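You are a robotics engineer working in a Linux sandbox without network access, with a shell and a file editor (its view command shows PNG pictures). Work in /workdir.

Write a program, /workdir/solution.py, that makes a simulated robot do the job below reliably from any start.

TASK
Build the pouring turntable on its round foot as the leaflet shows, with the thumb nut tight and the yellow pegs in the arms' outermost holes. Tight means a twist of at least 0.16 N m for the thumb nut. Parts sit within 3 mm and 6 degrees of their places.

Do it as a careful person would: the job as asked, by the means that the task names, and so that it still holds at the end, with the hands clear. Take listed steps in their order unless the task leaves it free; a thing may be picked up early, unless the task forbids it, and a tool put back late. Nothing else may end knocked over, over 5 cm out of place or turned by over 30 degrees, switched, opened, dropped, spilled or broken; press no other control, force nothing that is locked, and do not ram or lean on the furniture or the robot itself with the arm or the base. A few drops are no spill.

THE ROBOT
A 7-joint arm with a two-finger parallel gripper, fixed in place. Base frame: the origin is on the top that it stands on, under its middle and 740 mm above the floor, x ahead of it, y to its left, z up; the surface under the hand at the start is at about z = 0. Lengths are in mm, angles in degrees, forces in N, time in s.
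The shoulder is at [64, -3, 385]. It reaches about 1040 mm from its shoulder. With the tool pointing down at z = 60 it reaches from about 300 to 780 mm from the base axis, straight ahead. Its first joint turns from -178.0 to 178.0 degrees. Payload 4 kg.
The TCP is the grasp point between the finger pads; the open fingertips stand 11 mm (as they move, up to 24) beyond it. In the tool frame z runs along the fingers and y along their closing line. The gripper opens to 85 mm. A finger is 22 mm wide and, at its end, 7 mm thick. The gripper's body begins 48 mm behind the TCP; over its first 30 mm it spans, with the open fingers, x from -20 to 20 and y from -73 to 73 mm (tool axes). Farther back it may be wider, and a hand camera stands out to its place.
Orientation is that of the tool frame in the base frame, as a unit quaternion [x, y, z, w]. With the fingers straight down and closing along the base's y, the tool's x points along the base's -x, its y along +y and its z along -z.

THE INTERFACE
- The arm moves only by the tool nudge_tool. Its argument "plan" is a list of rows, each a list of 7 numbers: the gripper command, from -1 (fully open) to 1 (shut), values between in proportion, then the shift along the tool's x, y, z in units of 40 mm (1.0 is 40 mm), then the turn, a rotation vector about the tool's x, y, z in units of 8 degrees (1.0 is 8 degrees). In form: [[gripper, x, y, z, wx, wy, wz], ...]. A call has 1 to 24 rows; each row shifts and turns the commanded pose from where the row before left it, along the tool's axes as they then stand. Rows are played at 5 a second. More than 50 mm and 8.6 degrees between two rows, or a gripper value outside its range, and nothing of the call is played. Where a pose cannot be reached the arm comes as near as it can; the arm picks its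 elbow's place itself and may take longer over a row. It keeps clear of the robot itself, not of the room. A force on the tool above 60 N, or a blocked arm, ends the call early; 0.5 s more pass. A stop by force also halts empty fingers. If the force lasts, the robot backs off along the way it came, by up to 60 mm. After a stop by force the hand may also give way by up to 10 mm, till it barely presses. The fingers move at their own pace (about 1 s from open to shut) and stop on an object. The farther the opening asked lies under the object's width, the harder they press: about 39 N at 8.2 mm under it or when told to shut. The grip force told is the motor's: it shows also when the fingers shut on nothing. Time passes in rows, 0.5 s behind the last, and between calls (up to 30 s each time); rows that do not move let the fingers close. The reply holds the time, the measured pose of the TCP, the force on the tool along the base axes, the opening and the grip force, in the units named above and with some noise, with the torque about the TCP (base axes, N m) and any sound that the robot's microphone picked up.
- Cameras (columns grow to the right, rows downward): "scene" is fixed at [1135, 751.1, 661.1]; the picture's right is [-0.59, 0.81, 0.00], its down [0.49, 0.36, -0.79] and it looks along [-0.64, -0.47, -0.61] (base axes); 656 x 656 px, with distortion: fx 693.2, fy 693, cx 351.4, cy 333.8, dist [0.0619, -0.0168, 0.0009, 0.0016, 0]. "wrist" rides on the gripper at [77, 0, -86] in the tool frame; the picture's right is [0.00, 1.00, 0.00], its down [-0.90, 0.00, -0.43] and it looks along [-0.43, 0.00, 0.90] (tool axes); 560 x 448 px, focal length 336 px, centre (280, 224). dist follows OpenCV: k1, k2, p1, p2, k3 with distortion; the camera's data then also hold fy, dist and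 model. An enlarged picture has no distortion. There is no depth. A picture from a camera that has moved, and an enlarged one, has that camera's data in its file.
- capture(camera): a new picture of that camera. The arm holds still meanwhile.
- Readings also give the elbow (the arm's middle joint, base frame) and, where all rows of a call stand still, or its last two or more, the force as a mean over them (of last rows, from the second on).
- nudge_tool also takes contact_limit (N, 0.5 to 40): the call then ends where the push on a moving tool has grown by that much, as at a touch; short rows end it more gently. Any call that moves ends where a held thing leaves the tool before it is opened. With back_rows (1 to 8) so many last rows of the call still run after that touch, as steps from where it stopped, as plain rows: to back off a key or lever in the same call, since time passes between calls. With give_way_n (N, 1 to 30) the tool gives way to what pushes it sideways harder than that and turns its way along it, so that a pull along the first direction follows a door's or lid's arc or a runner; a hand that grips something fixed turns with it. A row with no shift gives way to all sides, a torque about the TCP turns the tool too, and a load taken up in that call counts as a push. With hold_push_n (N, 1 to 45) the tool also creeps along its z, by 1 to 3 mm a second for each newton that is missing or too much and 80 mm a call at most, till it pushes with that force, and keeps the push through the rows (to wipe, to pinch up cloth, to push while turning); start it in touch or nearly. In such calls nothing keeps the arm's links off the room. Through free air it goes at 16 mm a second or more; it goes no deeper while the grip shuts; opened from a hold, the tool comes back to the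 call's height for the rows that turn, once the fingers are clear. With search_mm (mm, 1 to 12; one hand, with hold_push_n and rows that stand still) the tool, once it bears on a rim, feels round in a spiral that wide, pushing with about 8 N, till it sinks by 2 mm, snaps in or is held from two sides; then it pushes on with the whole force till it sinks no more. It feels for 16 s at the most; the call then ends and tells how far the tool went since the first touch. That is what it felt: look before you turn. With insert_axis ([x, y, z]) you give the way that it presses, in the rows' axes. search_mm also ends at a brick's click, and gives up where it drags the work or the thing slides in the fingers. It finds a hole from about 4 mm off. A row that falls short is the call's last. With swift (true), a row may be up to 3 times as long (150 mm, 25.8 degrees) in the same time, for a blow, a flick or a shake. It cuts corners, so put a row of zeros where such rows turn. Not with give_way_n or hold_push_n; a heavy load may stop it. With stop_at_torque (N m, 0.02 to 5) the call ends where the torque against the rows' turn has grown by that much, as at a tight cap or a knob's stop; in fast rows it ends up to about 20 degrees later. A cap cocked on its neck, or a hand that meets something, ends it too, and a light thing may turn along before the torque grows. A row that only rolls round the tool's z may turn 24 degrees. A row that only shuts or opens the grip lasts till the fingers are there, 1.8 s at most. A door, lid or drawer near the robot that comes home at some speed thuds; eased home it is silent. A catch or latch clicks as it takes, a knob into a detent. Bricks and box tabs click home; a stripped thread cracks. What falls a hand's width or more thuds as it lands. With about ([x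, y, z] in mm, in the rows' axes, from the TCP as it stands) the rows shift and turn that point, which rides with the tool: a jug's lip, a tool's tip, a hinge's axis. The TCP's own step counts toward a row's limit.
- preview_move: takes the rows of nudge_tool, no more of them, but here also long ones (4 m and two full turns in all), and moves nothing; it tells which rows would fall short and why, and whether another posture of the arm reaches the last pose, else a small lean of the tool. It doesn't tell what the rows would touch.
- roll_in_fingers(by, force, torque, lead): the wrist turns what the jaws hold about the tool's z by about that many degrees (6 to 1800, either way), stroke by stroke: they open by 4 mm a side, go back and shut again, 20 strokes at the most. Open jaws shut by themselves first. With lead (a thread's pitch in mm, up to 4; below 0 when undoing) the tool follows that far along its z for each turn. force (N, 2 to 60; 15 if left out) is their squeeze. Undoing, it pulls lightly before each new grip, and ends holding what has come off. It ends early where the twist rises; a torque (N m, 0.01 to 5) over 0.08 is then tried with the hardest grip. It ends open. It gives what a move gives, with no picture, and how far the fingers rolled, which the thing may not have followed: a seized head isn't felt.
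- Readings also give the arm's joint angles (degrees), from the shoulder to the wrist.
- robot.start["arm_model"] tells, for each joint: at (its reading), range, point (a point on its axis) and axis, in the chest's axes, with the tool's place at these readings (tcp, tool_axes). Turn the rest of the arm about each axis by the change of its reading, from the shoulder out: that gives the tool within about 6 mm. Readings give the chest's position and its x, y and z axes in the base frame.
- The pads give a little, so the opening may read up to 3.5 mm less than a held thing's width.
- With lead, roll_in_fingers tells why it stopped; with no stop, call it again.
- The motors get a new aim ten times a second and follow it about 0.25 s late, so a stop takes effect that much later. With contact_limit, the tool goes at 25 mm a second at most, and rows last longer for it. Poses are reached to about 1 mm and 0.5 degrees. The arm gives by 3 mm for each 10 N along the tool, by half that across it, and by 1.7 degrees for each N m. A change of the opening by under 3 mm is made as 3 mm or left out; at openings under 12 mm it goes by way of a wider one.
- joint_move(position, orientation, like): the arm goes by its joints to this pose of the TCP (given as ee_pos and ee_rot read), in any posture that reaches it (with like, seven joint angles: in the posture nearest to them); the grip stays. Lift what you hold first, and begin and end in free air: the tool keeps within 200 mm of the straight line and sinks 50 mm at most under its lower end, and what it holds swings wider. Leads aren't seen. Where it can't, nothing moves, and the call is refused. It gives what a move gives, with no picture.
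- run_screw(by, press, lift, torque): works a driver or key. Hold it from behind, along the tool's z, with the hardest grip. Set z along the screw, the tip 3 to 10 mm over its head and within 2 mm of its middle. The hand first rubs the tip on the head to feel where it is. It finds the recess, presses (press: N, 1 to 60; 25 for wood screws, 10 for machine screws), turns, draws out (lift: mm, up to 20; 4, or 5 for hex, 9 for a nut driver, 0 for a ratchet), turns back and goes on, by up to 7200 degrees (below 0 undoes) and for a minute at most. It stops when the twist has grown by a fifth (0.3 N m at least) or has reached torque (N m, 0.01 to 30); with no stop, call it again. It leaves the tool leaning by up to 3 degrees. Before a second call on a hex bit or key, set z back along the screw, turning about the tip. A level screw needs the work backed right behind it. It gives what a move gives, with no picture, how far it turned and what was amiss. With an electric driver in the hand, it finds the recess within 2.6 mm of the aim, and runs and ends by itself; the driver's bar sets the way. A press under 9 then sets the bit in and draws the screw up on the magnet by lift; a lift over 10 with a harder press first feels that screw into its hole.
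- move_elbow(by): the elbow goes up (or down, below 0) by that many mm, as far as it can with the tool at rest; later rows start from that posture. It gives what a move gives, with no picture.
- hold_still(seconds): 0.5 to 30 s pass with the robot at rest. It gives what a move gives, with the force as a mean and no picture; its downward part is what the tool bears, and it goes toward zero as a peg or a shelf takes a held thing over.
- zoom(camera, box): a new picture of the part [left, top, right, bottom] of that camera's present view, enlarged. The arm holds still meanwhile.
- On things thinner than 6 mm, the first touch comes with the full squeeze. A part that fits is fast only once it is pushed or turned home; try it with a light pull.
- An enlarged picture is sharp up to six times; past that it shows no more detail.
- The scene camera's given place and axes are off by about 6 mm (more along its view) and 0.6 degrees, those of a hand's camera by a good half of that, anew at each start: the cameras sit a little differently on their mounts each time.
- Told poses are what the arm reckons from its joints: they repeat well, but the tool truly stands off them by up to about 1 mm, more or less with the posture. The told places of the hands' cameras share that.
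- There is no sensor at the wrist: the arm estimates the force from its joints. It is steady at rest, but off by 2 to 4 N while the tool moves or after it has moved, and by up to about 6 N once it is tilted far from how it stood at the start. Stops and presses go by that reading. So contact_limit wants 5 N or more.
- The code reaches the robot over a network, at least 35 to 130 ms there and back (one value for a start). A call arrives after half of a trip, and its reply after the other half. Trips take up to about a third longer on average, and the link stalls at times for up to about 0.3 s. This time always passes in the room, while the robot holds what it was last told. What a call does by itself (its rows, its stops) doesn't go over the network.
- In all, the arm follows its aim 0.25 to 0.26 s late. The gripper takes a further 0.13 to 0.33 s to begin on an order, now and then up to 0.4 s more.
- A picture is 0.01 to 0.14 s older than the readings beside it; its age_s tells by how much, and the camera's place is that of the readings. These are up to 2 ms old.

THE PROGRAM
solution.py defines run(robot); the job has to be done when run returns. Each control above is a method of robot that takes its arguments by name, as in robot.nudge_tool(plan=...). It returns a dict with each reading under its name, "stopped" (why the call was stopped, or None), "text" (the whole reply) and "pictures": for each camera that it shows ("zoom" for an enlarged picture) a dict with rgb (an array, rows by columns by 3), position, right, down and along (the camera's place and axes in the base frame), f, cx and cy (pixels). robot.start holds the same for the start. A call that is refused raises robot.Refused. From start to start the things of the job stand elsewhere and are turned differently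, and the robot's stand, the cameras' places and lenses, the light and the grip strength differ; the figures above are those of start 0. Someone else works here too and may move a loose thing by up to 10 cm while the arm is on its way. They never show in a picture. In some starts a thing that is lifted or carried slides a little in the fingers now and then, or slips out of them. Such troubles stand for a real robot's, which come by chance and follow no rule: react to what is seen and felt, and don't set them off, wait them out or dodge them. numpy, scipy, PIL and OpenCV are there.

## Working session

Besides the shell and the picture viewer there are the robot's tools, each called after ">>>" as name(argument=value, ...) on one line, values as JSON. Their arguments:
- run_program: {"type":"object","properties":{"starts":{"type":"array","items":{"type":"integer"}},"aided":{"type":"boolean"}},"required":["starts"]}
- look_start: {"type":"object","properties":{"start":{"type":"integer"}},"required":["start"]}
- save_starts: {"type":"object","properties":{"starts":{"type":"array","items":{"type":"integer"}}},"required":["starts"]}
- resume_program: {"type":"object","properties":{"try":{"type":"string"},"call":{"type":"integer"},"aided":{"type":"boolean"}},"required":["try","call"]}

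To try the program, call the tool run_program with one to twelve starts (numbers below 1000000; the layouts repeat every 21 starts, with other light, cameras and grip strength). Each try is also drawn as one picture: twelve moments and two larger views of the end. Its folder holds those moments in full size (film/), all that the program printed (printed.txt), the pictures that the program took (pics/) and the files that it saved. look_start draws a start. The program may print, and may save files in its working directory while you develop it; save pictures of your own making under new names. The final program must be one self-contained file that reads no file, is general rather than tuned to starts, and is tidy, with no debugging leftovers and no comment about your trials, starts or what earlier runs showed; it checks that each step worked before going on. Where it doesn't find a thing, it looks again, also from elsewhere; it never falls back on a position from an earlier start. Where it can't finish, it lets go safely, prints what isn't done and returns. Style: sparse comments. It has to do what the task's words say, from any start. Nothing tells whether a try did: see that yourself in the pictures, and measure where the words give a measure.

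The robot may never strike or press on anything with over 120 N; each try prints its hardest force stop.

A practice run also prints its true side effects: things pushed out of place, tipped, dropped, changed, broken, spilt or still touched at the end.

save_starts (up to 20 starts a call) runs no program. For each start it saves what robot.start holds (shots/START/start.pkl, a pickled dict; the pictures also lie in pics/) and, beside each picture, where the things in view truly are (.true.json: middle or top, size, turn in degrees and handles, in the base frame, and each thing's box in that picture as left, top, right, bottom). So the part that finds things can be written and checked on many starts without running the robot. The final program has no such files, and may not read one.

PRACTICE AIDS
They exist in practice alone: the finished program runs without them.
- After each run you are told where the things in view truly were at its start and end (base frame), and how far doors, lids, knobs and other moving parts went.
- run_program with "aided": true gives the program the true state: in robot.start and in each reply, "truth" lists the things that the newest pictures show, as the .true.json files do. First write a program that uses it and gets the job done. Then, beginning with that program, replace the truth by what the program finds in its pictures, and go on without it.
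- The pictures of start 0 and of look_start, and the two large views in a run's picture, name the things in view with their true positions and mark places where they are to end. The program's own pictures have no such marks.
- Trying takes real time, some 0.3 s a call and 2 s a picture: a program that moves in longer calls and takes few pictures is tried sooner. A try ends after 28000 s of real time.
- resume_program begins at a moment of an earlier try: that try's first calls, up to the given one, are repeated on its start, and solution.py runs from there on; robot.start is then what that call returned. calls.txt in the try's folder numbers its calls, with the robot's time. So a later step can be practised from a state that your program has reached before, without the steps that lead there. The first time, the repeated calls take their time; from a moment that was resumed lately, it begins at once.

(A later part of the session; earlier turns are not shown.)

```bash
cd /workdir; cat dev/a_vision.py
```

```text
"""Builds the pouring turntable on its foot.

Parts are found by matching their outlines in the wrist camera's pictures. Each
one is measured again in the fingers, set in place by touch, and checked.
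Lengths are in mm and angles in degrees. A part's frame lies in the middle of
its top, with z up.
"""
from contextlib import suppress
from dataclasses import dataclass, replace
from itertools import product
from typing import Callable

import cv2
import numpy as np
from scipy.optimize import least_squares
from scipy.spatial.transform import Rotation

inv = np.linalg.inv
norm = np.linalg.norm

STEEP = 18.0                # a grip that leans more is no good for fitting a part
FIXED = (0, 0, 0)


# ---------------------------------------------------------------- geometry

def rot(vector):
    return Rotation.from_rotvec(vector, degrees=True).as_matrix()


def rotvec(R):
    return Rotation.from_matrix(R).as_rotvec(degrees=True)


def pose(p=(0, 0, 0), R=None):
    T = np.eye(4)
    T[:3, 3] = p
    if R is not None:
        T[:3, :3] = R
    return T


def upright(p, yaw=0.0):
    return pose(p, rot([0, 0, yaw]))


def shifted(T, by):
    return pose(T[:3, 3] + by, T[:3, :3])


def raised(T, by):
    return shifted(T, [0, 0, by])


def turned_about(T, angle):
    """The motion that turns things about the upright line through T."""
    return upright(T[:3, 3], angle) @ pose(-T[:3, 3])


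def apply(T, points):
    return np.asarray(points, float) @ T[:3, :3].T + T[:3, 3]


def heading(yaw):
    return np.array([np.cos(np.radians(yaw)), np.sin(np.radians(yaw)), 0.0])


def bearing(vector):
    return np.degrees(np.arctan2(vector[1], vector[0]))


def yaw_of(T):
    return bearing(T[:, 0])


def tilt_of(T):
    return np.degrees(np.arccos(np.clip(T[2, 2], -1, 1)))


def lean_of(tool):
    return 180 - tilt_of(tool)


def nearest(angle, to, period):
    """The angle, give or take whole periods, that lies nearest to another."""
    return to + (angle - to + period / 2) % period - period / 2


def pointing(yaw, lean=0.0, toward=0.0):
    """Tool axes: fingers down, camera on the side `yaw`, tips leaning `toward`."""
    return rot(lean * heading(toward - 90)) @ rot([0, 0, yaw]) @ np.diag([1.0, -1, -1])


def fingertip(opening):
    """How far the fingertips stand beyond the TCP."""
    return float(np.interp(opening, [0, 12, 24, 36.5, 50.4, 68, 85.2],
                           [24.1, 24.4, 24.2, 23.2, 21.0, 16.9, 10.8]))


def standoff(tool, by):
    """A pose on the way in: above the tool, or behind it if it leans far."""
    return raised(tool, by) if lean_of(tool) < STEEP else tool @ pose([0, 0, -by])


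def gap(a, b):
    """Level distance between two poses."""
    return norm(a[:2, 3] - b[:2, 3])


# ---------------------------------------------------------------- outlines
# An outline maps the camera's place, in the part's frame, to points and tangents.

def ring(radius, z=0.0, x=0.0, y=0.0, side=0):
    """A level circle; side 1 keeps the half that faces the camera, -1 the other."""
    def outline(eye):
        a = np.linspace(0, 2 * np.pi, int(np.clip(radius * 8, 40, 160)), endpoint=False)
        out = np.stack([np.cos(a), np.sin(a), 0 * a], 1)
        out = out[side * (out @ (eye - [x, y, 0])) >= 0]
        return out * radius + [x, y, z], np.cross([0, 0, 1], out)
    return outline


def cone(tip, base, height):
    """What shows of a cone's base circle, with the lines where its side turns out of sight."""
    points, tangents = ring(base, -height)(np.zeros(3))

    def outline(eye):
        limit = (tip - (base - tip) / height * eye[2]) / max(norm(eye[:2]), 1e-6)
        if limit < -0.99:
            return points, tangents
        shows = points @ heading(bearing(eye)) > limit * base
        lines = flanks(base, 0, -height, tip)(eye)
        return np.vstack([points[shows], lines[0]]), np.vstack([tangents[shows], lines[1]])
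    return outline


def segments(ends, spacing):
    points, tangents = [], []
    for a, b in np.asarray(ends, float):
        n = max(int(norm(b - a) / spacing), 4)
        points.append(a + (b - a) * np.linspace(0.07, 0.93, n)[:, None])
        tangents.append(np.tile((b - a) / norm(b - a), (n, 1)))
    return np.vstack(points), np.vstack(tangents)


def box(half_x, half_y, z=0.0, x=0.0, y=0.0):
    corners = np.array([[1, 1, 0], [-1, 1, 0], [-1, -1, 0], [1, -1, 0]]) * [half_x, half_y, 0]
    corners = corners + [x, y, z]
    return lines(np.stack([corners, np.roll(corners, 1, 0)], 1), (half_x + half_y) / 30)


def flanks(radius, top, bottom, tip=None):
    """The two lines where an upright cylinder or cone turns out of sight."""
    tip = tip or radius

    def outline(eye):
        limit = (tip + (radius - tip) * (top - eye[2]) / (top - bottom)) / max(norm(eye[:2]), 1e-6)
        sides = [heading(bearing(eye) + s * np.degrees(np.arccos(np.clip(limit, -1, 1)))) for s in (1, -1)]
        return segments([[tip * s + [0, 0, top], radius * s + [0, 0, bottom]] for s in sides], 0.8)
    return outline


def lines(ends, spacing=0.8):
    edges = segments(ends, spacing)
    return lambda eye: edges


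def square_exit(half, top, bottom):
    """As much of a square hole's lower edge as shows through it."""
    points, tangents = box(half, half, bottom)(None)

    def outline(eye):
        at_top = points + (eye - points) * (top - bottom) / (eye[2] - bottom)
        shows = abs(at_top[:, :2]).max(1) < half - 0.7
        return points[shows], tangents[shows]
    return outline


class Solid:
    """A part's outline from any side. It is made of drums (radius, top, bottom, and a
    cone's tip) and blocks (half x, half y, top, bottom, x); blocks only hide the marks."""

    def __init__(self, drums=(), blocks=(), marks=()):
        self.drums = [(radius, top, bottom, *(tip or [radius])) for radius, top, bottom, *tip in drums]
        self.blocks = blocks
        self.marks = list(marks)
        for radius, top, bottom, tip in self.drums:
            self.marks += [ring(tip, top), ring(radius, bottom), flanks(radius, top, bottom, tip)]
        self.points = np.vstack([mark(np.array([0, 500, 0]))[0] for mark in self.marks])
        self.steps = np.geomspace(0.6, min(2 * norm(self.points, axis=1).max(), 70), 36)

    def __call__(self, eye):
        points, tangents = (np.vstack(v) for v in zip(*(mark(eye) for mark in self.marks)))
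        rays = (eye - points) / norm(eye - points, axis=1, keepdims=True)
        x, y, z = points.T[..., None] + rays.T[..., None] * self.steps
        hidden = np.zeros(x.shape, bool)
        for radius, top, bottom, tip in self.drums:
            across = tip + (radius - tip) * (top - z) / (top - bottom) - 0.15
            hidden |= (z < top) & (z > bottom) & (x * x + y * y < across ** 2)
        for half_x, half_y, top, bottom, middle in self.blocks:
            hidden |= (z < top) & (z > bottom) & (abs(x - middle) < half_x - 0.1) & (abs(y) < half_y - 0.1)
        shows = ~hidden.any(1)
        return points[shows], tangents[shows]


def ramp(value, low, high):
    return np.clip((value - low) / (high - low), 0, 1)


# Colour tests take log(R/G), log(B/G) and the brightness against the picture's.
def brass(r, b, light):
    return ramp(light, 0.3, 0.55) * (0.75 + 0.25 * ramp(r - b, 0.05, 0.3))


def gold(r, b, light):
    return ramp(r - b, 0.35, 0.7)


def pale(r, b, light):
    return ramp(abs(r - b), 0.6, 0.35) * ramp(light, 0.3, 0.55)


def black(r, b, light):
    return ramp(abs(r - b), 0.7, 0.4) * (0.4 + 0.6 * ramp(light, 1.0, 0.65))


def teal(r, b, light):
    return (0.4 + 0.6 * ramp(b - r, 0.0, 0.15)) * ramp(light, 1.1, 0.85)


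def orange(r, b, light):
    return ramp(r, 0.2, 0.33)


def blue(r, b, light):
    return ramp(b - r, 0.3, 0.5)


def any_colour(r, b, light):
    return np.ones_like(r)


def yellow(r, b, light):
    return ramp(-b - 3 * np.maximum(r, 0), 0.25, 0.6)


@dataclass(frozen=True, eq=False)
class Shape:
    name: str
    height: float
    radius: float           # of the piece that a close picture has to show
    colour: Callable
    face: Callable          # points that bear the colour
    outlines: tuple         # level ones, for finding
    edges: tuple = ()       # for measuring, if they differ
    symmetry: float = 0     # 0 if round
    width: float = 0        # between the fingers
    grip: float = 0         # fingertips below the top
    solid: Solid = None     # for a part that does not stand upright
    waist: float = 0        # how far below its top such a part is pinched
    rests: tuple = (0,)     # tilts at which it rests on a flat top


def bored_disc(name, radius, height, colour, grip, drums, rests=(0, 90)):
    top = (ring(5.3), ring(radius - 0.5))
    return Shape(name, height, radius, colour, ring(radius / 2 + 2.5), top,
                 top + (ring(radius, 0.5 - height, side=1),), width=2 * radius, grip=grip,
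                 solid=Solid(drums, marks=[ring(5.3), ring(5.3, -height)]), waist=height / 2, rests=rests)


def arm(name, half, colour, notched, peg_holes):
    """An arm with a notch in its face at height `notched`."""
    flat = -12 - notched
    ends = [(half / 2 - 8.2, 16, x) for x in (half / 2 + 8.2, -half / 2 - 8.2)]
    plain = (box(9.35, 9.35, flat), box(half, 16, flat))
    broken = (box(9.35, 9.35, -6), *(box(half_x, half_y, notched, x) for half_x, half_y, x in ends))
    holes = [tuple(ring(4.2, z, side * x) for x in peg_holes for side in (1, -1)) for z in (0, -12)]
    outlines, hole_top = (plain, 0) if notched else (broken, -6)
    blocks = [(half_x, half_y, 0, -12, x) for half_x, half_y, x in ends] + [(17, 16, hole_top, hole_top - 6, 0)]
    return Shape(name, 12, half + 4, colour, box(half / 2, 10), outlines,
                 outlines + (square_exit(9.35, hole_top, hole_top - 6),) + holes[0], symmetry=180, width=32, grip=10,
                 solid=Solid(blocks=blocks, marks=plain + broken + holes[0] + holes[1]), waist=6, rests=(0, 180))


SPACER = bored_disc("brass spacer", 12, 12, brass, 10, [(11.7, -0.2, -11.8)])
BEARING = bored_disc("thrust bearing", 18, 11, pale, 9, [(17.7, -0.2, -3.5), (16.7, -3.5, -7.5), (17.7, -7.5, -10.8)])
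WASHER = bored_disc("steel washer", 15, 3, pale, 2.2, [(14.7, -0.1, -2.9)], rests=(0,))
NUT = Shape("thumb nut", 14, 15, black, ring(11), (ring(4.35), ring(14.6)), width=30, grip=11,
            solid=Solid([(14.6, 0, -11.1), (8.6, -11.1, -14)], marks=[ring(4.35), ring(4.95, -14)]),
            waist=5.5, rests=(0, 90, 180))
HUB = Shape("hub", 37, 26, black, ring(7), (ring(5.3), box(8, 8), ring(20, -27.5, side=-1)),
            (ring(5.3), box(8, 8), ring(19.5, -27, side=1), ring(20, -36.5, side=1), flanks(20, -28, -36)),
            symmetry=90, width=18, grip=20,
            solid=Solid([(19.8, -27.2, -36.8)], [(8.8, 8.8, -0.4, -27.2, 0)],
                        [ring(5.3), ring(5.3, -37), box(8.6, 8.6, -0.4),
                         lines([[(x, y, -1), (x, y, -27)] for x, y in product((8.8, -8.8), repeat=2)])]),
            waist=13, rests=(0, 112, 180))
GUARD = Shape("drip guard", 14, 26, pale, ring(16), (box(9.3, 9.3), ring(19.5)),
              (box(9.3, 9.3), square_exit(9.3, 0, -14), ring(62, -11.4, side=-1)),
              symmetry=90, width=40, grip=9.5,
              solid=Solid([(19.7, 0, -11.4), (62, -11.4, -14)], marks=[box(9.3, 9.3), box(9.3, 9.3, -14)]),
              waist=5, rests=(0, 180))
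SHORT = arm("short arm", 100.4, orange, 0, (62, 87))
LONG = arm("long arm", 126, blue, -12, (87.3, 112.3))
PEG = Shape("peg", 44, 26, yellow, ring(5, -11), (ring(9, -11, side=-1), ring(9, -33, side=1)),
            (cone(2, 9, 11), ring(9, -33, side=1), ring(2), flanks(9, -11, -33)), width=18, grip=29,
            solid=Solid([(9, 0, -11, 2), (9, -11, -33), (4, -33, -44)]), waist=22, rests=(0, 90))

FOOT = Shape("foot", 104, 85, teal, ring(50, -90), (ring(80, -95),))
CROSS = Shape("crossed arms", 12, 130, blue, box(70, 12),
              (box(126, 16), box(16, 42, y=58.4), box(16, 42, y=-58.4)), symmetry=180)
SPINDLE_RINGS = (ring(2.98), ring(3.975, -1.3, side=-1), ring(4.97, -12.9, side=1))
SPINDLE = Shape("spindle", 104, 13, any_colour, ring(2), SPINDLE_RINGS, SPINDLE_RINGS + (flanks(3.975, -2, -11),))
SHANK = Shape("hub's top", 37, 16, black, ring(7), (box(8.1, 8.1), box(9, 9, -1.2)), symmetry=90)
HOLE = Shape("peg hole", 12, 9, any_colour, ring(2), (ring(4.2),))
RAILS = Shape("rails", 8, 26, any_colour, ring(2), (box(20, 14),), symmetry=180)


def middle_of(shape, T):
    return apply(T, [0, 0, -shape.height / 2])


def lowest_of(shape, T):
    return apply(T, shape.solid.points)[:, 2].min()


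# ---------------------------------------------------------------- pictures

MOUNT = pose([77, 0, -86], rot([0, -25.5, 0]) @ rot([0, 0, 90]))


def told_camera(picture):
    axes = np.array([picture["right"], picture["down"], picture["along"]], float).T
    return pose(picture["position"], rot(rotvec(axes)))


@dataclass
class Match:
    pose: np.ndarray
    score: float
    shares: tuple = ()      # of each outline that was seen


def best_of(matches):
    return max(matches, key=lambda match: match.score)


def correlate(image, points, values, margin):
    """The mean of values times image over points, for each shift of the points."""
    stamp = np.zeros((2 * margin + 1,) * 2, np.float32)
    col, row = np.round(points[:, :2] + margin).astype(int).T
    np.add.at(stamp, (row, col), values / max(len(points), 1))
    return cv2.matchTemplate(image, stamp, cv2.TM_CCORR)


def agreement(field, points, tangents, margin):
    doubled = 2 * np.arctan2(tangents[:, 1], tangents[:, 0])
    return correlate(field[0], points, np.cos(doubled), margin) + correlate(field[1], points, np.sin(doubled), margin)


class View:
    """A picture from the wrist camera, with the poses of the tool and the camera."""

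    def __init__(self, picture, tool, mount_error, opening):
        self.tool = tool
        self.camera = tool @ MOUNT @ mount_error
        self.f = picture["f"]
        self.centre = np.array([picture["cx"], picture["cy"]]) - 0.5
        self.rgb = picture["rgb"].astype(np.float32)
        self.size = np.array(self.rgb.shape[1::-1])
        self.tones = cv2.GaussianBlur(np.sqrt(self.rgb + 20), (0, 0), 0.9)
        slopes = [cv2.Sobel(self.tones, cv2.CV_32F, *d, scale=1 / 8) for d in ((1, 0), (0, 1))]
        slope = np.sqrt(sum((s ** 2).sum(2) for s in slopes))
        self.noise = max(float(np.median(slope[slope > 1e-4])), 0.008) if slope.max() > 1e-4 else 1.0
        self.light = float(np.percentile(self.rgb.mean(2), 70)) + 6
        self.clear = self._clear_of_fingers(opening)

    def _clear_of_fingers(self, opening):
        mask = np.ones(self.rgb.shape[:2], np.float32)
        tip, half = fingertip(opening), opening / 2
        for side in (1, -1):
            corners = [[x, side * y, z] for z, reach, out in ((tip, 11, 8), (tip - 40, 18, 45), (-60, 20, 60))
                       for x in (reach, -reach) for y in (half - 1, half + out)]
            hull = cv2.convexHull(self.project(apply(self.tool, corners)).astype(np.int32))
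            cv2.fillConvexPoly(mask, hull, 0)
        return mask

    def project(self, points):
        v = (np.asarray(points) - self.camera[:3, 3]) @ self.camera[:3, :3]
        return self.centre + self.f * v[..., :2] / np.maximum(v[..., 2:], 1)

    def at_height(self, T, z):
        """The pose at height z that shows at the same place as T."""
        ray = T[:3, 3] - self.camera[:3, 3]
        return shifted(T, ray * (z - T[2, 3]) / ray[2])

    def pixel_size(self, point):
        return norm(point - self.camera[:3, 3]) / self.f

    @staticmethod
    def sample(image, pixels):
        pixels = pixels.astype(np.float32)
        return cv2.remap(image, pixels[..., 0], pixels[..., 1], cv2.INTER_LINEAR)

    def flatten(self, image, T, z, half, step):
        """The picture redrawn on the plane at height z of frame T."""
        K = np.array([[self.f, 0, self.centre[0]], [0, self.f, self.centre[1]], [0, 0, 1]])
        grid = np.array([[step, 0, -half * step], [0, step, -half * step], [0, 0, z], [0, 0, 1]])
        H = K @ (inv(self.camera) @ T)[:3] @ grid
        return cv2.warpPerspective(image, H, (2 * half + 1,) * 2,
                                   flags=cv2.INTER_LINEAR | cv2.WARP_INVERSE_MAP)

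    def _edge_field(self, T, z, half, step):
        """Edge directions on a plane, as doubled angles, of length 1 at clear edges."""
        zoom = step / self.pixel_size(T[:3, 3])
        tones = cv2.GaussianBlur(self.tones, (0, 0), zoom / 2) if zoom > 1.5 else self.tones
        flat = self.flatten(tones, T, z, half, step)
        seen = cv2.erode(self.flatten(self.clear, T, z, half, step), np.ones((5, 5))) > 0.99
        gx, gy = (cv2.Sobel(flat, cv2.CV_32F, *d, scale=1 / 8) for d in ((1, 0), (0, 1)))
        xx, yy, xy = ((a * b).sum(2) for a, b in ((gx, gx), (gy, gy), (gx, gy)))
        floor = (3 * np.sqrt(np.median((xx + yy)[seen])) + 0.01) ** 2 if seen.any() else 1
        weight = seen / (xx + yy + floor)
        return [(c * weight).astype(np.float32) for c in (yy - xx, -2 * xy)]

    def _tint(self, colour, T, z, half, step):
        rgb = cv2.GaussianBlur(self.flatten(self.rgb, T, z, half, step), (0, 0), 1) + 6
        return colour(np.log(rgb[..., 0] / rgb[..., 1]), np.log(rgb[..., 2] / rgb[..., 1]),
                      rgb.mean(2) / self.light).astype(np.float32)

    def scan(self, shape, T, reach, turn=180, count=1):
        """The best places for a shape within `reach` and `turn` of T, in T's plane."""
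        eye = apply(inv(T), self.camera[:3, 3])
        outlines = [o(eye) for o in shape.outlines]
        face = shape.face(eye)[0]
        extent = max(norm(p[:, :2], axis=1).max() for p, _ in outlines)
        step = max(0.8 * self.pixel_size(T[:3, 3]), extent / 90, extent * reach / 15000, reach / 330, 0.15)
        margin, inner = int(extent / step) + 2, int(reach / step) + 1
        half = margin + inner
        fields = {z: self._edge_field(T, z, half, step) for z in {round(p[0, 2], 1) for p, _ in outlines}}
        tint = self._tint(shape.colour, T, face[0, 2], half, step)
        yaws = [0.0]
        if shape.symmetry:
            span = min(turn, shape.symmetry / 2)
            lever = 12 if shape.symmetry == 90 else extent
            yaws = np.linspace(-span, span, 2 * int(span / np.degrees(2 * step / lever)) + 3)
        best = np.full((2 * inner + 1,) * 2, -1, np.float32)
        best_yaw = np.zeros_like(best)
        for yaw in yaws:
            R = rot([0, 0, yaw])
            score = 1.0
            for outline in shape.outlines:
                points, tangents = (v @ R.T for v in outline(R.T @ eye))
                field = fields[round(points[0, 2], 1)]
                score = score * np.maximum(agreement(field, points / step, tangents, margin), 0.05)
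            score = score ** (1 / len(outlines)) * correlate(tint, face @ R.T / step, 1.0, margin)
            best_yaw[score > best] = yaw
            best = np.maximum(best, score)
        matches = []
        for _ in range(count):
            row, col = np.unravel_index(best.argmax(), best.shape)
            place = upright([(col - inner) * step, (row - inner) * step, 0], best_yaw[row, col])
            matches.append(Match(T @ place, float(best[row, col])))
            cv2.circle(best, (int(col), int(row)), int(max(shape.width, 20) / step), -1, -1)
        return matches

    def scan_tipped(self, shape, poses, reach):
        """Each of the poses, which show at about the same place, shifted to where it suits best."""
        camera, drawings = self.camera[:3, 3], []
        plane = pose(middle_of(shape, poses[0]))
        for T in poses:
            points, tangents = shape.solid(apply(inv(T), camera))
            a, b = (camera - plane[:3, 3] + rays * (plane[2, 3] - camera[2]) / np.minimum(rays[:, 2:], -1)
                    for rays in (apply(T, points) - camera, apply(T, points + 0.05 * tangents) - camera))
            near = abs(a).max(1) < 160
            drawings.append((a[near], (b - a)[near]))
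        extent = max(abs(points).max(initial=1) for points, _ in drawings)
        step = max(0.8 * self.pixel_size(plane[:3, 3]), min(extent / 30, 2), 0.8)
        margin, inner = int(extent / step) + 2, int(reach / step) + 1
        field = [cv2.GaussianBlur(c, (0, 0), 0.6) for c in self._edge_field(plane, 0, margin + inner, step)]
        tint = self._tint(shape.colour, plane, 0, margin + inner, step)
        matches = []
        for T, (points, tangents) in zip(poses, drawings):
            score = agreement(field, points / step, tangents, margin)
            score *= np.minimum(1.6 * correlate(tint, 0.7 * points / step, 1.0, margin), 1)
            row, col = np.unravel_index(score.argmax(), score.shape)
            scale = step * (camera[2] - middle_of(shape, T)[2]) / (camera[2] - plane[2, 3])
            matches.append(Match(shifted(T, [(col - inner) * scale, (row - inner) * scale, 0]), float(score[row, col])))
        return matches

    def fit_tipped(self, shape, T):
        """Draws a part onto the edges, in all six directions."""
        middle = pose(middle_of(shape, T))
        by = 3 if shape.radius > 100 else 6
        near = [self.at_height(middle, middle[2, 3] + dz) @ pose(R=rot([x, y, 0])) @ inv(middle) @ T
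                for dz in (0, -7, 7) for x, y in product((0, -by, by), repeat=2)]
        match = best_of(self.scan_tipped(shape, near, 3))
        for _ in range(2):
            match = self.fit(replace(shape, edges=(shape.solid,)), match.pose, (5, 5, 5), (8, 8, 8), reach=1.2)
        points, tangents = shape.solid(apply(inv(match.pose), self.camera[:3, 3]))
        return Match(match.pose, match.score, (self._agreement(apply(match.pose, points), tangents @ match.pose[:3, :3].T),))

    def _agreement(self, points, tangents):
        pixels = self.project(points)
        along = self.project(points + 0.05 * tangents) - pixels
        along /= norm(along, axis=1, keepdims=True) + 1e-9
        visible = (self.sample(self.clear, pixels[:, None])[:, 0] > 0.5) & ((pixels > 4) & (pixels < self.size - 5)).all(1)
        normal = along[:, ::-1] * [1, -1]
        best = 0
        for k in (-0.7, 0, 0.7):
            at = pixels + k * normal
            across, on = (((self.sample(self.tones, (at + d)[:, None]) - self.sample(self.tones, (at - d)[:, None]))[:, 0] ** 2).sum(1) / 4 for d in (normal, along))
            best = np.maximum(best, (across - 3 * on) / (across + on + (3 * self.noise) ** 2))
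        return float(best[visible].sum() / max(visible.sum(), 30))

    def _edges(self, points, tangents, reach):
        """For each model point: the edge across its outline, the normal there, and if one was found."""
        pixels = self.project(points)
        along = self.project(points + 0.05 * tangents) - pixels
        along /= norm(along, axis=1, keepdims=True) + 1e-9
        normals = along[:, ::-1] * [1, -1]
        steps = np.arange(-reach - 1, reach + 1.01, 0.5)
        lines = pixels[:, None] + normals[:, None] * steps[:, None]
        profile = sum(self.sample(self.tones, lines + s * along[:, None]) for s in (-1.5, 0, 1.5)) / 3
        slope = norm(profile[:, 2:] - profile[:, :-2], axis=2)
        left, mid, right = slope[:, :-2], slope[:, 1:-1], slope[:, 2:]
        offsets = steps[2:-2]
        peaks = (mid >= left) & (mid > right) & (mid > 2.2 * self.noise)
        k = (peaks * np.sqrt(mid) * np.exp(-(offsets / reach) ** 2)).argmax(1)
        i = np.arange(len(k))
        bend = np.minimum(left[i, k] - 2 * mid[i, k] + right[i, k], -1e-9)
        offset = offsets[k] + np.clip(0.25 * (left[i, k] - right[i, k]) / bend, -0.25, 0.25)
        visible = self.sample(self.clear, pixels[:, None])[:, 0] > 0.5
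        visible &= ((pixels > reach + 4) & (pixels < self.size - reach - 5)).all(1)
        return pixels + normals * offset[:, None], normals, visible, visible & peaks[i, k]

    def fit(self, shape, T, shift, turn, prior=None, reach=1.5, axes=None):
        """Draws a shape from T onto the edges. `shift` and `turn` tell how far,
        along and about `axes`, it is likely to lie from the prior pose."""
        prior = T if prior is None else prior
        axes = np.eye(3) if axes is None else axes
        sigma = np.maximum(np.r_[shift, turn], 1e-4)
        size = self.pixel_size(T[:3, 3])

        def placed(x):
            return pose(prior[:3, 3] + axes @ x[:3], rot(axes @ x[3:]) @ prior[:3, :3])

        x = np.r_[axes.T @ (T[:3, 3] - prior[:3, 3]), axes.T @ rotvec(T[:3, :3] @ prior[:3, :3].T)]
        for span in (reach, reach, 0.7, 0.4, 0.25, 0.25):
            span = round(max(span / size, 2.5))
            T = placed(x)
            eye = apply(inv(T), self.camera[:3, 3])
            outlines = [o(eye) for o in shape.edges or shape.outlines]
            points, tangents = (np.vstack(v) for v in zip(*outlines))
            edges, normals, visible, found = self._edges(apply(T, points), tangents @ T[:3, :3].T, span)

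            def misses(x):
                return ((self.project(apply(placed(x), points)) - edges) * normals).sum(1)

            for _ in range(4):
                miss = misses(x)
                J = np.stack([(misses(x + d) - miss) / 0.01 for d in np.eye(6) * 0.01], 1)
                weight = found * 0.5 / (1 + (miss / max(span / 4, 0.7)) ** 2) ** 2
                x = x - np.linalg.solve(J.T @ (J * weight[:, None]) + np.diag(sigma ** -2),
                                        J.T @ (weight * miss) + x / sigma ** 2)
        hit = found & (abs(misses(x)) < 0.7 + 0.14 / size)
        cuts = np.cumsum([len(p) for p, _ in outlines])[:-1]
        shares = tuple(h.sum() / v.sum() if v.sum() > 0.15 * len(v) + 3 else np.nan
                       for h, v in zip(np.split(hit, cuts), np.split(visible, cuts)))
        score = 0.0 if visible.sum() < 30 or np.isnan(shares).all() else float(np.nanmean(shares))
        return Match(placed(x), score, shares)
```

```bash
cd /workdir; cat dev/b_hand.py
```

```text
# ---------------------------------------------------------------- the hand

class Trouble(Exception):
    """A step that could not be done."""


class Missing(Trouble):
    """A part that was looked for in vain."""


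def hand_points(opening):
    """Points on the fingers, the gripper's body and the camera, in the tool frame."""
    tip, half = fingertip(opening), opening / 2
    layers = [(tip, 11, half, half + 8), (tip - 12, 11, half, half + 9), (tip - 24, 11, half, half + 14),
              (tip - 36, 13, half, half + 24), (tip - 48, 15, half, half + 32), (-36, 18, half, 55 + half / 3),
              (-48, 20, 0, 66 + half / 6), (-62, 20, 0, 66 + half / 6), (-78, 38, 0, 60), (-100, 45, 0, 45)]
    points = [(x, side * y, z) for z, wide, inner, outer in layers for side in (1, -1)
              for x in (-wide, 0, wide) for y in np.linspace(inner, outer, 4)]
    return np.array(points + list(product((55, 78, 100), (-45, -22, 0, 22, 45), (-75, -90, -105))))


class Hand:
    """Moves the tool to poses in the base frame and takes its pictures."""

    def __init__(self, robot):
        self.robot = robot
        self.command = -1.0
        self.mount_error = np.eye(4)
        self.offsets = []
        self.read(robot.start)
        self.aim = self.pose
        self.lens = robot.start["pictures"]["wrist"]
        model = robot.start["arm_model"]
        shoulder, elbow, wrist = (np.array(model["point"][i]) for i in (1, 3, 5))
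        self.shoulder = np.r_[model["point"][0][:2], shoulder[2]] + robot.start["chest position"]
        self.upper_arm, self.forearm = norm(elbow - shoulder), norm(wrist - elbow)
        self.length = norm(model["tcp"] - wrist)

    def read(self, reply):
        """Takes in a reply; tells why the move fell short, if it did."""
        self.reply = reply
        self.pose = pose(reply["ee_pos"], Rotation.from_quat(reply["ee_rot"]).as_matrix())
        self.opening = reply["gripper_width"]
        self.joints = reply["joint angles"]
        return reply["stopped"] or ("out of reach" if "out of reach" in reply["text"] else None)

    def outward(self, point):
        return bearing(point[:3] - self.shoulder)

    def wrist(self, T):
        return apply(T, [0, 0, -self.length]) - self.shoulder

    def reaches(self, T):
        return norm(self.wrist(T)) < self.upper_arm + self.forearm - 16

    def within_reach(self, T):
        while not self.reaches(T):
            T = shifted(T, -5 * self.wrist(T) / norm(self.wrist(T)))
        return T

    def bend(self, T):
        """The wrist's bend in the arm's plane. Where it passes zero, the wrist flips over."""
        wrist = self.wrist(T)
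        span = norm(wrist)
        cosine = (self.forearm ** 2 + span ** 2 - self.upper_arm ** 2) / (2 * self.forearm * span)
        forearm = np.arcsin(np.clip(cosine, -1, 1)) + np.arcsin(wrist[2] / span)
        return np.degrees(forearm - np.arctan2(T[:3, 2] @ heading(bearing(wrist)), -T[2, 2]))

    def comfortable(self, tip, yaw, beyond=0.0):
        """The pose, leaning no more than it must, whose point `beyond` the TCP is at `tip`."""
        out = self.outward(tip)
        near = self.reaches(pose(tip + [0, 0, beyond], pointing(yaw)))
        toward = nearest(yaw, out + 180, 180) if near else out
        for lean in np.arange(0, 18 if near else 50, 0.5):
            T = pose(tip, pointing(yaw, lean, toward)) @ pose([0, 0, -beyond])
            if self.reaches(T) and self.bend(T) > 9:
                break
        return T

    def path(self, start, goal, twist, step):
        """Poses up to the goal, and the wrist's twist there; it turns away from its stop."""
        yaws = [nearest(yaw_of(T), self.outward(T[:, 3]) + by, 360) for T, by in ((start, twist), (goal, 0))]
        leans = [rot([0, 0, -yaw]) @ T[:3, :3] for yaw, T in zip(yaws, (start, goal))]
        swing, way = rotvec(leans[1] @ leans[0].T), goal[:3, 3] - start[:3, 3]
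        if abs(nearest(yaws[1] - yaws[0], 0, 360)) < 5:
            yaws[1] = nearest(yaws[1], yaws[0], 360)
        count = int(max(norm(way) / step, (abs(yaws[1] - yaws[0]) + norm(swing)) / 8)) + 1
        poses = [pose(start[:3, 3] + t * way,
                      rot([0, 0, yaws[0] + t * (yaws[1] - yaws[0])]) @ rot(t * swing) @ leans[0])
                 for t in np.linspace(0, 1, count + 1)[1:]]
        return poses, yaws[1] - self.outward(goal[:, 3])

    def play(self, poses, **options):
        """Runs through the poses; tells why it stopped, if it did."""
        for first in range(0, len(poses), 24):
            chain = [self.aim] + poses[first:first + 24]
            steps = [inv(a) @ b for a, b in zip(chain, chain[1:])]
            plan = [[self.command, *map(float, s[:3, 3] / 40), *map(float, rotvec(s[:3, :3]) / 8)]
                    for s in steps]
            stopped = self.read(self.robot.nudge_tool(plan=plan, **options))
            self.aim = chain[-1]
            if stopped:
                self.aim = self.pose
                if "row's line" in stopped:
                    way = chain[-1][:3, 3] - chain[0][:3, 3]
                    row = min(chain, key=lambda T: norm(T[:3, 3] - self.pose[:3, 3]))
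                    self.aim = shifted(row, way * (way @ (self.pose - row)[:3, 3]) / max(way @ way, 1e-6))
                return stopped
        return None

    def feel(self, *goals, step=40.0, settle=0, **options):
        """Moves through the goals; tells why it stopped, if it did."""
        poses, twist = [self.aim], self.joints[6]
        for goal in goals:
            more, twist = self.path(poses[-1], goal, twist, step)
            poses += more
        return self.play(poses[1:] + poses[-1:] * settle, **options)

    def move(self, *goals, **options):
        stopped = self.feel(*goals, **options)
        if stopped:
            raise Trouble(f"the hand did not get there ({stopped})")
        if options.get("settle"):
            self.trim()

    def trim(self):
        """Takes up the difference between where the resting tool is and where it was sent."""
        error = self.pose[:3, 3] - self.aim[:3, 3]
        twist = rotvec(self.pose[:3, :3] @ self.aim[:3, :3].T)
        self.aim = pose(self.aim[:3, 3] + 0.7 * error, rot(0.5 * twist) @ self.aim[:3, :3])

    def flipped(self):
        return abs(self.joints[4]) > 100 or self.joints[5] < -5

    def unflip(self, place):
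        """Brings the wrist back to its usual side, at a place in free air."""
        out = self.outward(place)
        T = pose(place, pointing(out))
        self.read(self.robot.joint_move(position=[float(v) for v in place],
                                        orientation=Rotation.from_matrix(T[:3, :3]).as_quat().tolist(),
                                        like=[float(out), 15.0, 0.0, 115.0, 0.0, 45.0, 0.0]))
        self.aim = self.pose

    def set_opening(self, opening):
        self.command = float(np.clip(1 - opening / 42.5, -1, 1))

    def grip(self, opening):
        self.set_opening(opening)
        self.play([self.aim])

    def look(self, point=None, radius=0.0):
        """A picture, enlarged to `radius` round a point if one is given."""
        if point is None:
            picture = self.robot.capture(camera="wrist")["pictures"]["wrist"]
        else:
            size = np.array(self.lens["rgb"].shape[1::-1])
            v = apply(inv(self.pose @ MOUNT @ self.mount_error), point)
            depth = max(v[2], 20)
            middle = [self.lens["cx"], self.lens["cy"]] + self.lens["f"] * v[:2] / depth
            half = size / 2 * np.clip(self.lens["f"] * radius / depth / (size[1] / 2), 1 / 6, 0.9)
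            middle = np.clip(middle, half, size - half)
            corners = [int(round(c)) for c in np.r_[middle - half, middle + half]]
            picture = self.robot.zoom(camera="wrist", box=corners)["pictures"]["zoom"]
        tool = told_camera(picture) @ inv(MOUNT)
        self.offsets.append(self.pose[:3, 3] - tool[:3, 3])
        return View(picture, shifted(tool, np.median(self.offsets, axis=0)), self.mount_error, self.opening)
```

```bash
cd /workdir; sed -n 1,400p dev/c_job.py
```

```text
# ---------------------------------------------------------------- the job

STACK = (SPACER, BEARING, HUB, GUARD, SHORT, LONG, WASHER, NUT)
ARMS = (SHORT, LONG)
KEYED = (GUARD, SHORT, LONG)            # these fit the hub's square shank
# Heights of the parts' tops when in place, and how far above that a part may be let go.
SEATS = {FOOT: 104.0, SPACER: 40.0, BEARING: 51.0, HUB: 88.0, GUARD: 75.0, SHORT: 87.0, LONG: 87.0,
         WASHER: 91.0, NUT: 106.0, PEG: 120.0}
SLACK = {SPACER: 18, BEARING: 25, HUB: 30, GUARD: 16, SHORT: 5, LONG: 3, WASHER: 3, NUT: 8.7, PEG: 1.5}
PEG_HOLES = ((0, 87.0), (0, -87.0), (112.3, 0), (-112.3, 0))    # in the long arm's frame
PIN = 11.0                  # length of a peg's pin
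BOARD = 9.0                 # height of the boards
STANDS = {PEG: 12.0, WASHER: 17.0}      # heights of the pegs' rack and the washer's rails
DECKS = {FOOT: (14.0, 80.0), GUARD: (63.6, 62.0), SHORT: (87.0, 126.0)}     # height and radius
PLATE = (120.0, 216.0)      # corner of the robot's plate, which overhangs the table
LEAFLET = (720.0, 110.0)    # x and y that the leaflet's lower edge does not pass
PALM = 42.0                 # room between the fingers, behind the TCP
CRUISE = 175.0
ARM_HOLD = 32.0             # the arms are held this far from their middles
TORQUE = 0.22
NUDGES = ((0, 0, 0), (0, 0, 0), (0.6, 0.3, -0.8), (-0.6, -0.3, 0.8), (-0.3, 0.6, 0), (0.3, -0.6, 0),
          (1.2, 0, 0.8), (-1.2, 0, -0.8))
SURVEYS = (((560, 320, 90), (230, 340, 90)),
           ((600, 300, 20), (400, 420, 90), (190, 400, 120)),
           ((520, 170, -40), (330, 300, 160), (130, 380, 60)))


def plausible(T):
    """How far to trust a match there: the leaflet, with its pictures of the parts, stands on the far side."""
    x, y = T[:2, 3]
    if not (-80 < x < 1000 and 10 < y < 540):
        return 0.0
    return 0.7 if x < LEAFLET[0] and y < LEAFLET[1] else 1.0


def width_in(shape, part, tool):
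    endwise = shape is LYING and abs(part[:3, 0] @ tool[:3, 1]) > 0.7
    return PEG.height if endwise else shape.width


def run_up(shape, tool):
    """How far from a grasp the straight way in begins."""
    return max(shape.grip + 10, 30) if lean_of(tool) < STEEP else 120


def sight_line(tool, part):
    return np.linspace(apply(tool, MOUNT[:3, 3]), part[:3, 3], 40)[:-3]


def locate_camera(sights, axis):
    """The camera's error on its mount and the spindle's top, from views and where each shows that top."""
    def misses(x):
        out = []
        for view, seen in sights:
            v = apply(inv(view.tool @ MOUNT @ pose(x[:3], rot(x[3:6]))), x[6:])
            out += [*(v - seen * v[2] / seen[2])[:2] / 0.12, (v[2] / seen[2] - 1) / 0.004]
        return np.r_[out, x[:3] / [3.5, 3.5, 7], x[3:6] / 0.35, (x[8] - FOOT.height) / 0.4]

    x = np.r_[np.zeros(6), axis[:3, 3]]
    for _ in range(3):
        x = least_squares(misses, x).x
        for i, (view, _) in enumerate(sights):
            view.camera = view.tool @ MOUNT @ pose(x[:3], rot(x[3:6]))
            top = view.fit(SPINDLE, pose(x[6:]), (9, 9, 9), FIXED, reach=0.8).pose
            sights[i] = view, apply(inv(view.camera), top[:3, 3])
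    result = least_squares(misses, x)
    note("calibration", result.x.round(2), result.fun[:12].round(1))
    if abs(result.fun[:3 * len(sights)]).max() > 5:
        raise Trouble("the sights of the spindle do not agree")
    return pose(result.x[:3], rot(result.x[3:6])), pose(result.x[6:])


class Builder:
    def __init__(self, robot):
        self.robot = robot
        self.hand = Hand(robot)
        self.views = []         # the last survey
        self.emptied = []       # places emptied since then
        self.origins = {}       # where each part was first picked up
        self.placed = {}
        self.pegs_in = 0
        self.axis = None        # the spindle's top
        self.held = None        # the held part's pose in the tool frame
        self.width = 0.0        # between the fingers
        self.put_by = None      # where the part in work was set down
        self.failed = []        # grasps that did not work on it
        self.calibrated = self.foot_lost = self.at_seat = self.tight = False

    # ---- getting about

    def travel(self, goal, *further):
        hand = self.hand
        if hand.flipped():
            self.rise()
            place = hand.shoulder * [1, 1, 0] + 330 * heading(hand.outward(hand.aim[:, 3])) + [0, 0, 260]
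            hand.move(pose(place, hand.aim[:3, :3]))
            hand.unflip(place)
        top = CRUISE
        if gap(hand.aim, goal) < 40 and norm(rotvec(goal[:3, :3] @ hand.aim[:3, :3].T)) < 20:
            top = min(max(hand.aim[2, 3], goal[2, 3]), CRUISE)
        ways = [hand.within_reach(raised(end, top - end[2, 3])) for end in (hand.aim, goal) if top - end[2, 3] > 1]
        hand.move(*ways, goal, *further, settle=3)

    def rise(self):
        hand = self.hand
        hand.feel(hand.within_reach(raised(hand.aim, max(CRUISE - hand.aim[2, 3], 0))), step=20)

    def peg_seat(self, index):
        hole = apply(self.placed[LONG], [*PEG_HOLES[index], 0])
        return pose([hole[0], hole[1], SEATS[PEG]])

    def pegs(self):
        return [self.peg_seat(i) for i in range(self.pegs_in)]

    def room(self, points, part):
        """The least distance from points round a part to what is built, the robot's plate and the leaflet."""
        x, y, z = points.T

        def column(middle, radius, bottom, top):
            return np.max([np.hypot(x - middle[0, 3], y - middle[1, 3]) - radius, bottom - z, z - top], 0)

        gaps = [np.max([x - PLATE[0], y - PLATE[1], 68 - z, z - 104], 0),
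                np.maximum(x - LEAFLET[0], y + z / 2 - min(LEAFLET[1], part[1, 3] - 6)),
                column(self.axis, 80, -20, 14), column(self.axis, 20, 0, 62), column(self.axis, 6, 0, 104)]
        gaps += [column(peg, 9, 87, 120) for peg in self.pegs()]
        gaps += [column(self.axis, radius, bottom, top) for shape, radius, bottom, top
                 in ((HUB, 13, 0, 87), (GUARD, 62, 56, 64), (NUT, 15, 87, 106)) if shape in self.placed]
        for shape in ARMS:
            if shape in self.placed:
                inside = apply(inv(self.placed[shape]), points) + [0, 0, 6]
                gaps.append((abs(inside) - [shape.radius - 4, 16, 6]).max(1))
        return np.min(gaps)

    def decks(self):
        """Heights and radii of the built faces that a part may have fallen on."""
        return [deck for shape, deck in DECKS.items() if shape is FOOT or shape in self.placed]

    # ---- finding things

    def survey(self, places):
        self.views, self.emptied = [], []
        if self.held is None:
            self.hand.set_opening(85)
        for x, y, yaw in places:
            self.travel(pose([x, y, 325], pointing(yaw)))
            self.views.append(self.hand.look())

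    def candidates(self, shape, top, near_axis=0.0):
        """Matches in the survey at that height: anywhere, or within a distance of the axis."""
        found = []
        count = 8 if shape in (PEG, LYING) else 2
        for view in self.views:
            middle = self.axis[:3, 3] if near_axis else view.tool[:3, 3] - 30 * view.tool[:3, 0]
            fitted = [view.at_height(raised(peg, -22), top - (22 if shape is PEG else 0)) for peg in self.pegs()]
            found += [Match(m.pose, m.score * plausible(m.pose))
                      for m in view.scan(shape, pose([*middle[:2], top]), near_axis or 360, count=count)
                      if all(gap(m.pose, peg) > 16 for peg in fitted)]
        distinct = []
        for match in sorted(found, key=lambda m: -m.score):
            if match.score > 0.35 and all(gap(match.pose, m.pose) > 15 for m in distinct):
                distinct.append(match)
        return distinct

    def see_spindle(self, reach=10):
        shape = NUT if self.tight else SPINDLE
        top = raised(self.axis, SEATS.get(shape, FOOT.height) - self.axis[2, 3])
        view = self.hand.look(top[:3, 3] - [0, 0, 5], shape.radius + reach / 2)
        start = view.scan(shape, top, reach)[0]
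        match = view.fit(shape, start.pose, (9, 9, 0 if self.calibrated else 6), FIXED, reach=0.8)
        self.foot_lost = start.score < 0.35 or match.score < 0.45
        if self.foot_lost:
            raise Trouble("the spindle is not where it was")
        self.axis = pose([*match.pose[:2, 3], FOOT.height])
        return view, apply(inv(view.camera), match.pose[:3, 3])

    def find_foot(self):
        uppermost = next((s for s in KEYED[::-1] if s in self.placed), FOOT)
        for places in SURVEYS:
            self.survey(places)
            for match in self.candidates(CROSS if uppermost is LONG else uppermost, SEATS[uppermost])[:2]:
                self.axis = pose([*match.pose[:2, 3], FOOT.height])
                self.travel(pose(self.axis[:3, 3] + [0, 0, 140], pointing(90)))
                with suppress(Trouble):
                    sight = self.see_spindle(18)
                    if uppermost in self.placed:
                        yaw = nearest(yaw_of(match.pose), yaw_of(self.placed[uppermost]), 180)
                        self.placed[uppermost] = upright([*self.axis[:2, 3], SEATS[uppermost]], yaw)
                    return sight
        raise Trouble("the foot was not found")

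    def calibrate(self):
        """Finds the camera's true place on the hand from several sights of the spindle."""
        sights = [self.find_foot()]
        axis = self.axis
        for yaw in (170, 80, -10):
            self.axis = axis
            self.hand.move(pose(axis[:3, 3] + [0, 0, 35], pointing(yaw)), settle=3)
            sights.append(self.see_spindle(18))
        self.hand.mount_error, self.axis = locate_camera(sights, axis)
        self.calibrated = True
        for view in self.views:
            view.camera = view.tool @ MOUNT @ self.hand.mount_error

    def measure(self, shape, guess, reach):
        """The part's pose from a close picture, or None if it is not there."""
        if shape in ARMS:
            view = self.hand.look()
        else:
            view = self.hand.look(guess[:3, 3] - [0, 0, shape.height / 3], shape.radius + 0.7 * reach)
        self.close_view = view
        turn = 5 if shape.symmetry else 0
        sweep = 12 if shape in ARMS else 180
        levels = [STANDS.get(shape, BOARD), BOARD, 0]
        levels += [height for height, radius in self.decks() if gap(guess, self.axis) < radius + 15]
        tops = [level + shape.height for level in levels]
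        fits = []
        for top in dict.fromkeys([guess[2, 3], *tops, 20 + shape.height]):
            if abs(top - guess[2, 3]) > 30:
                continue
            start = view.scan(shape, view.at_height(guess, top), reach, sweep)[0]
            if start.score > 0.2:
                fits.append(view.fit(shape, start.pose, (5, 5, 5), (0, 0, turn)))
                if fits[-1].score > 0.8:
                    break
        if not fits:
            return None
        match = best_of(fits)
        if match.score < 0.75 and shape is not LYING:
            tilted = view.fit(shape, match.pose, (5, 5, 5), (8, 8, turn), reach=2.5)
            if tilted.score > max(match.score + 0.15, 0.6):
                return tilted.pose
        if match.score < 0.55:
            return None
        top = min(tops, key=lambda top: abs(top - match.pose[2, 3]))
        if abs(top - match.pose[2, 3]) < (5 if shape is LYING else 1.5):
            match = view.fit(shape, view.at_height(match.pose, top), (5, 5, 0.1), (0, 0, turn))
        return match.pose

    def close_look(self, shape, guess):
        if shape in ARMS and gap(guess, self.axis) > 250 and lean_of(self.grasp_pose(shape, guess)) > 10:
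            guess = self.pull_in(shape, guess)
        hand = self.hand
        T = self.grasp_pose(shape, guess)
        places = [standoff(T, max(height - T[2, 3], 45)) for height in (95, CRUISE) if lean_of(T) < STEEP]
        for yaw in hand.outward(guess[:, 3]) + np.arange(-150, 151, 30):
            aside = pose([*(guess[:2, 3] + 110 * heading(yaw)[:2]), CRUISE], pointing(yaw))
            if hand.reaches(aside) and hand.bend(aside) > 5:
                places.append(aside)
        T = max(places or [raised(T, CRUISE)], key=lambda T: min(
            self.room(apply(T, hand_points(85)), guess), self.room(sight_line(T, guess), guess) + 8, 20))
        hand.set_opening(85 if shape in ARMS or gap(T, guess) > 100 else shape.width + 30)
        self.travel(hand.within_reach(T))
        return self.measure(shape, guess, 20)

    def guesses(self, shape):
        """The ways and places in which the part may lie, the likeliest first."""
        if self.put_by:
            guess, self.put_by = self.put_by, None
            yield guess
        for places in (None,) + SURVEYS:
            levels = [(shape, STANDS.get(shape, BOARD), 0)]
            if places:
                self.survey(places)
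                fallen = LYING if shape is PEG else shape
                levels += [(LYING, BOARD, 0)] * (shape is PEG) + [(fallen, *deck) for deck in self.decks()[1:]]
            found = [(s, m) for s, level, radius in levels for m in self.candidates(s, level + s.height, radius)
                     if all(gap(m.pose, place) > 12 for place in self.emptied)]
            for s, match in sorted(found, key=lambda f: -f[1].score)[:3 if places else 1]:
                yield s, match.pose

    def find(self, shape):
        for lying_as, guess in self.guesses(shape):
            part = self.close_look(lying_as, guess)
            upturned = self.measure(UPTURNED, guess, 20) if shape is NUT else None
            if upturned is not None:
                return UPTURNED, upturned
            if part is not None and all(norm((part - peg)[:3, 3]) > 12 for peg in self.pegs()):
                return lying_as, part
        raise Missing(f"the {shape.name} was not found")

    # ---- picking up

    def grips(self, shape, part, yaw):
        """The tool's yaws that suit the part, each with the point between the fingertips."""
        out = self.hand.outward(part[:, 3])
        step = 180
        if yaw is None and shape.symmetry and shape is not GUARD:
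            step = min(shape.symmetry, 180)
            yaw = nearest(yaw_of(part), out + (70 if shape in ARMS else 0), step)
        elif yaw is None:
            yaw, step = out, 30
        yaws = [yaw + turn for turn in sorted(range(step - 180, 181, step), key=abs)]
        offsets = [(yaw, -ARM_HOLD if shape in ARMS else 0) for yaw in yaws]
        if shape is LYING:
            offsets += [(yaw + 90, by) for yaw in yaws for by in (5, -5)]
        return [(yaw, part[:3, 3] - [0, 0, shape.grip] + by * heading(yaw))
                for yaw, by in offsets if abs(nearest(yaw - out, 0, 360)) <= 160]

    def grasps(self, shape, part, yaw):
        """Tool poses that take the part, the straightest first, each with the lean it is given."""
        hand = self.hand
        grips = self.grips(shape, part, yaw)
        for lean in (0, 12, 24, 36, 48):
            for side, (yaw, tip) in product((180, 0, 135, -135, 45, -45, 90, -90) if lean else (0,), grips):
                width = width_in(shape, part, pose(R=pointing(yaw)))
                R = pointing(yaw, lean, yaw + side)
                corner = -7 * np.sign(R[2, 0].round(3))
                T = pose(tip, R) @ pose([-corner, 0, -fingertip(width)]) if lean else hand.comfortable(tip, yaw, fingertip(width))
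                dip = (11 - abs(corner)) * abs(T[2, 0]) + (width / 2 + 9) * abs(T[2, 1])
                camera = apply(T, [100, 0, -75])[2]
                if not lean or dip < shape.grip + 1 and camera > 25 and hand.reaches(T) and hand.bend(T) > 5:
                    yield raised(T, max(dip - 1, 0)), lean

    def grasp_pose(self, shape, part, yaw=None):
        """The straightest grasp with room for the hand and the camera's view that has not failed yet."""
        rated = []
        for T, lean in self.grasps(shape, part, yaw):
            start = standoff(T, run_up(shape, T))
            way = [standoff(T, by) for by in range(0, int(run_up(shape, T)), 10)]
            way += [raised(start, by) for by in range(0, 90, 10)]
            body = hand_points(width_in(shape, part, T) + 10)
            points = np.vstack([apply(place, body) for place in way] + [sight_line(standoff(T, 30), part)])
            points[:, 2] = np.maximum(points[:, 2], part[2, 3] - shape.height + 6)
            room = self.room(points, part)
            failures = sum(gap(T, other) < 4 and abs(T[:3, 1] @ other[:3, 1]) > 0.8 for other in self.failed)
            if room > 4 and not failures or gap(part, self.axis) < 3:
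                return T
            rated.append((min(room, 4) - lean / 10 - 8 * failures, T))
        return max(rated, key=lambda rating: rating[0])[1]

    def pull_in(self, shape, part):
        """Slides an arm that lies too far out for a straight grip toward the robot."""
        hand = self.hand
        across = nearest(yaw_of(part) + 90, hand.outward(part[:3, 3]), 180)
        out = heading(across)
        need = 0
        while lean_of(self.grasp_pose(shape, shifted(part, -need * out))) > (7 if shape is SHORT else 3) and need < 95:
            need += 5
        corner = part[:3, 3] + out * (shape.width / 2 + 13) - [0, 0, 9]
        for lean in range(10, 50):
            behind = pose(corner, pointing(across, lean, across)) @ pose([11, 0, -fingertip(60)])
            if hand.reaches(behind):
                break
        hand.set_opening(60)
        self.travel(shifted(behind, -50 * behind[:3, 2] + [0, 0, 10]))
        for closer in (0, 5, 9):
            place = shifted(behind, -closer * out)
            hand.move(raised(place, 14), step=10, settle=2)
            hand.feel(place, step=4, settle=1, contact_limit=6)
            above = hand.pose[2, 3] - place[2, 3]
            if above < 6.5:
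                break
        else:
            raise Trouble(f"there is no room behind the {shape.name}")
        hand.move(shifted(raised(behind, max(above, 0)), -(need + 7) * out), step=10)
        hand.move(shifted(hand.aim, 8 * out), shifted(hand.aim, 8 * out + [0, 0, 50]))
        return shifted(part, -need * out)

    def holds(self):
        return self.hand.command == 1 and -4 < self.hand.opening - self.width < 1.7

    def close_on(self, shape, part, T):
        hand = self.hand

        def lowest(tool):
            return apply(tool, hand_points(hand.opening))[:, 2].min() - (part[2, 3] - shape.height)

        hand.move(standoff(T, 8), step=8, contact_limit=8)
        by_touch = shape in (WASHER, LYING) and lowest(T) > -3
        touched = by_touch and hand.feel(T, raised(T, -lowest(T) - 4), step=3, settle=1, contact_limit=6)
        if not touched:
            hand.feel(T, step=6, settle=1, contact_limit=8)
        if lowest(hand.pose) > (5 if touched else max(shape.height - 2, 2)):
            raise Trouble(f"the fingers met something beside the {shape.name}")
        if touched:
            part = raised(part, lowest(hand.pose))
        hand.grip(0)
        note("picked", shape.name, hand.opening, (hand.pose[:3, 3] - T[:3, 3]).round(2), "lean", round(lean_of(T), 1), "bend", round(hand.bend(T), 1), "part", part[:3, 3].round(1))
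        if not self.holds():
            raise Trouble(f"the fingers missed the {shape.name}")
        held = inv(hand.pose) @ part
        held[1, 3] = 0
        if shape is LYING:
            held = held @ ON_SIDE
        if shape in (PEG, LYING, HUB) and self.width == shape.width:
            along = held[:3, 2] * [1, 0, 1]
            held[:3, :3] = rot(np.degrees(np.cross(held[:3, 2], along / norm(along)))) @ held[:3, :3]
        self.held = held

    def grasp(self, shape, part, T):
        """Takes a part with the tool at T and lifts it, with a last look on the way."""
        hand = self.hand
        self.width = width_in(shape, part, T)
        opening = self.width + (6 if shape in ARMS and self.failed else 10)
        clear, way = max(shape.grip + 10, 30), run_up(shape, T)
        hand.set_opening(opening)
        self.travel(standoff(T, way), standoff(T, clear))
        try:
```

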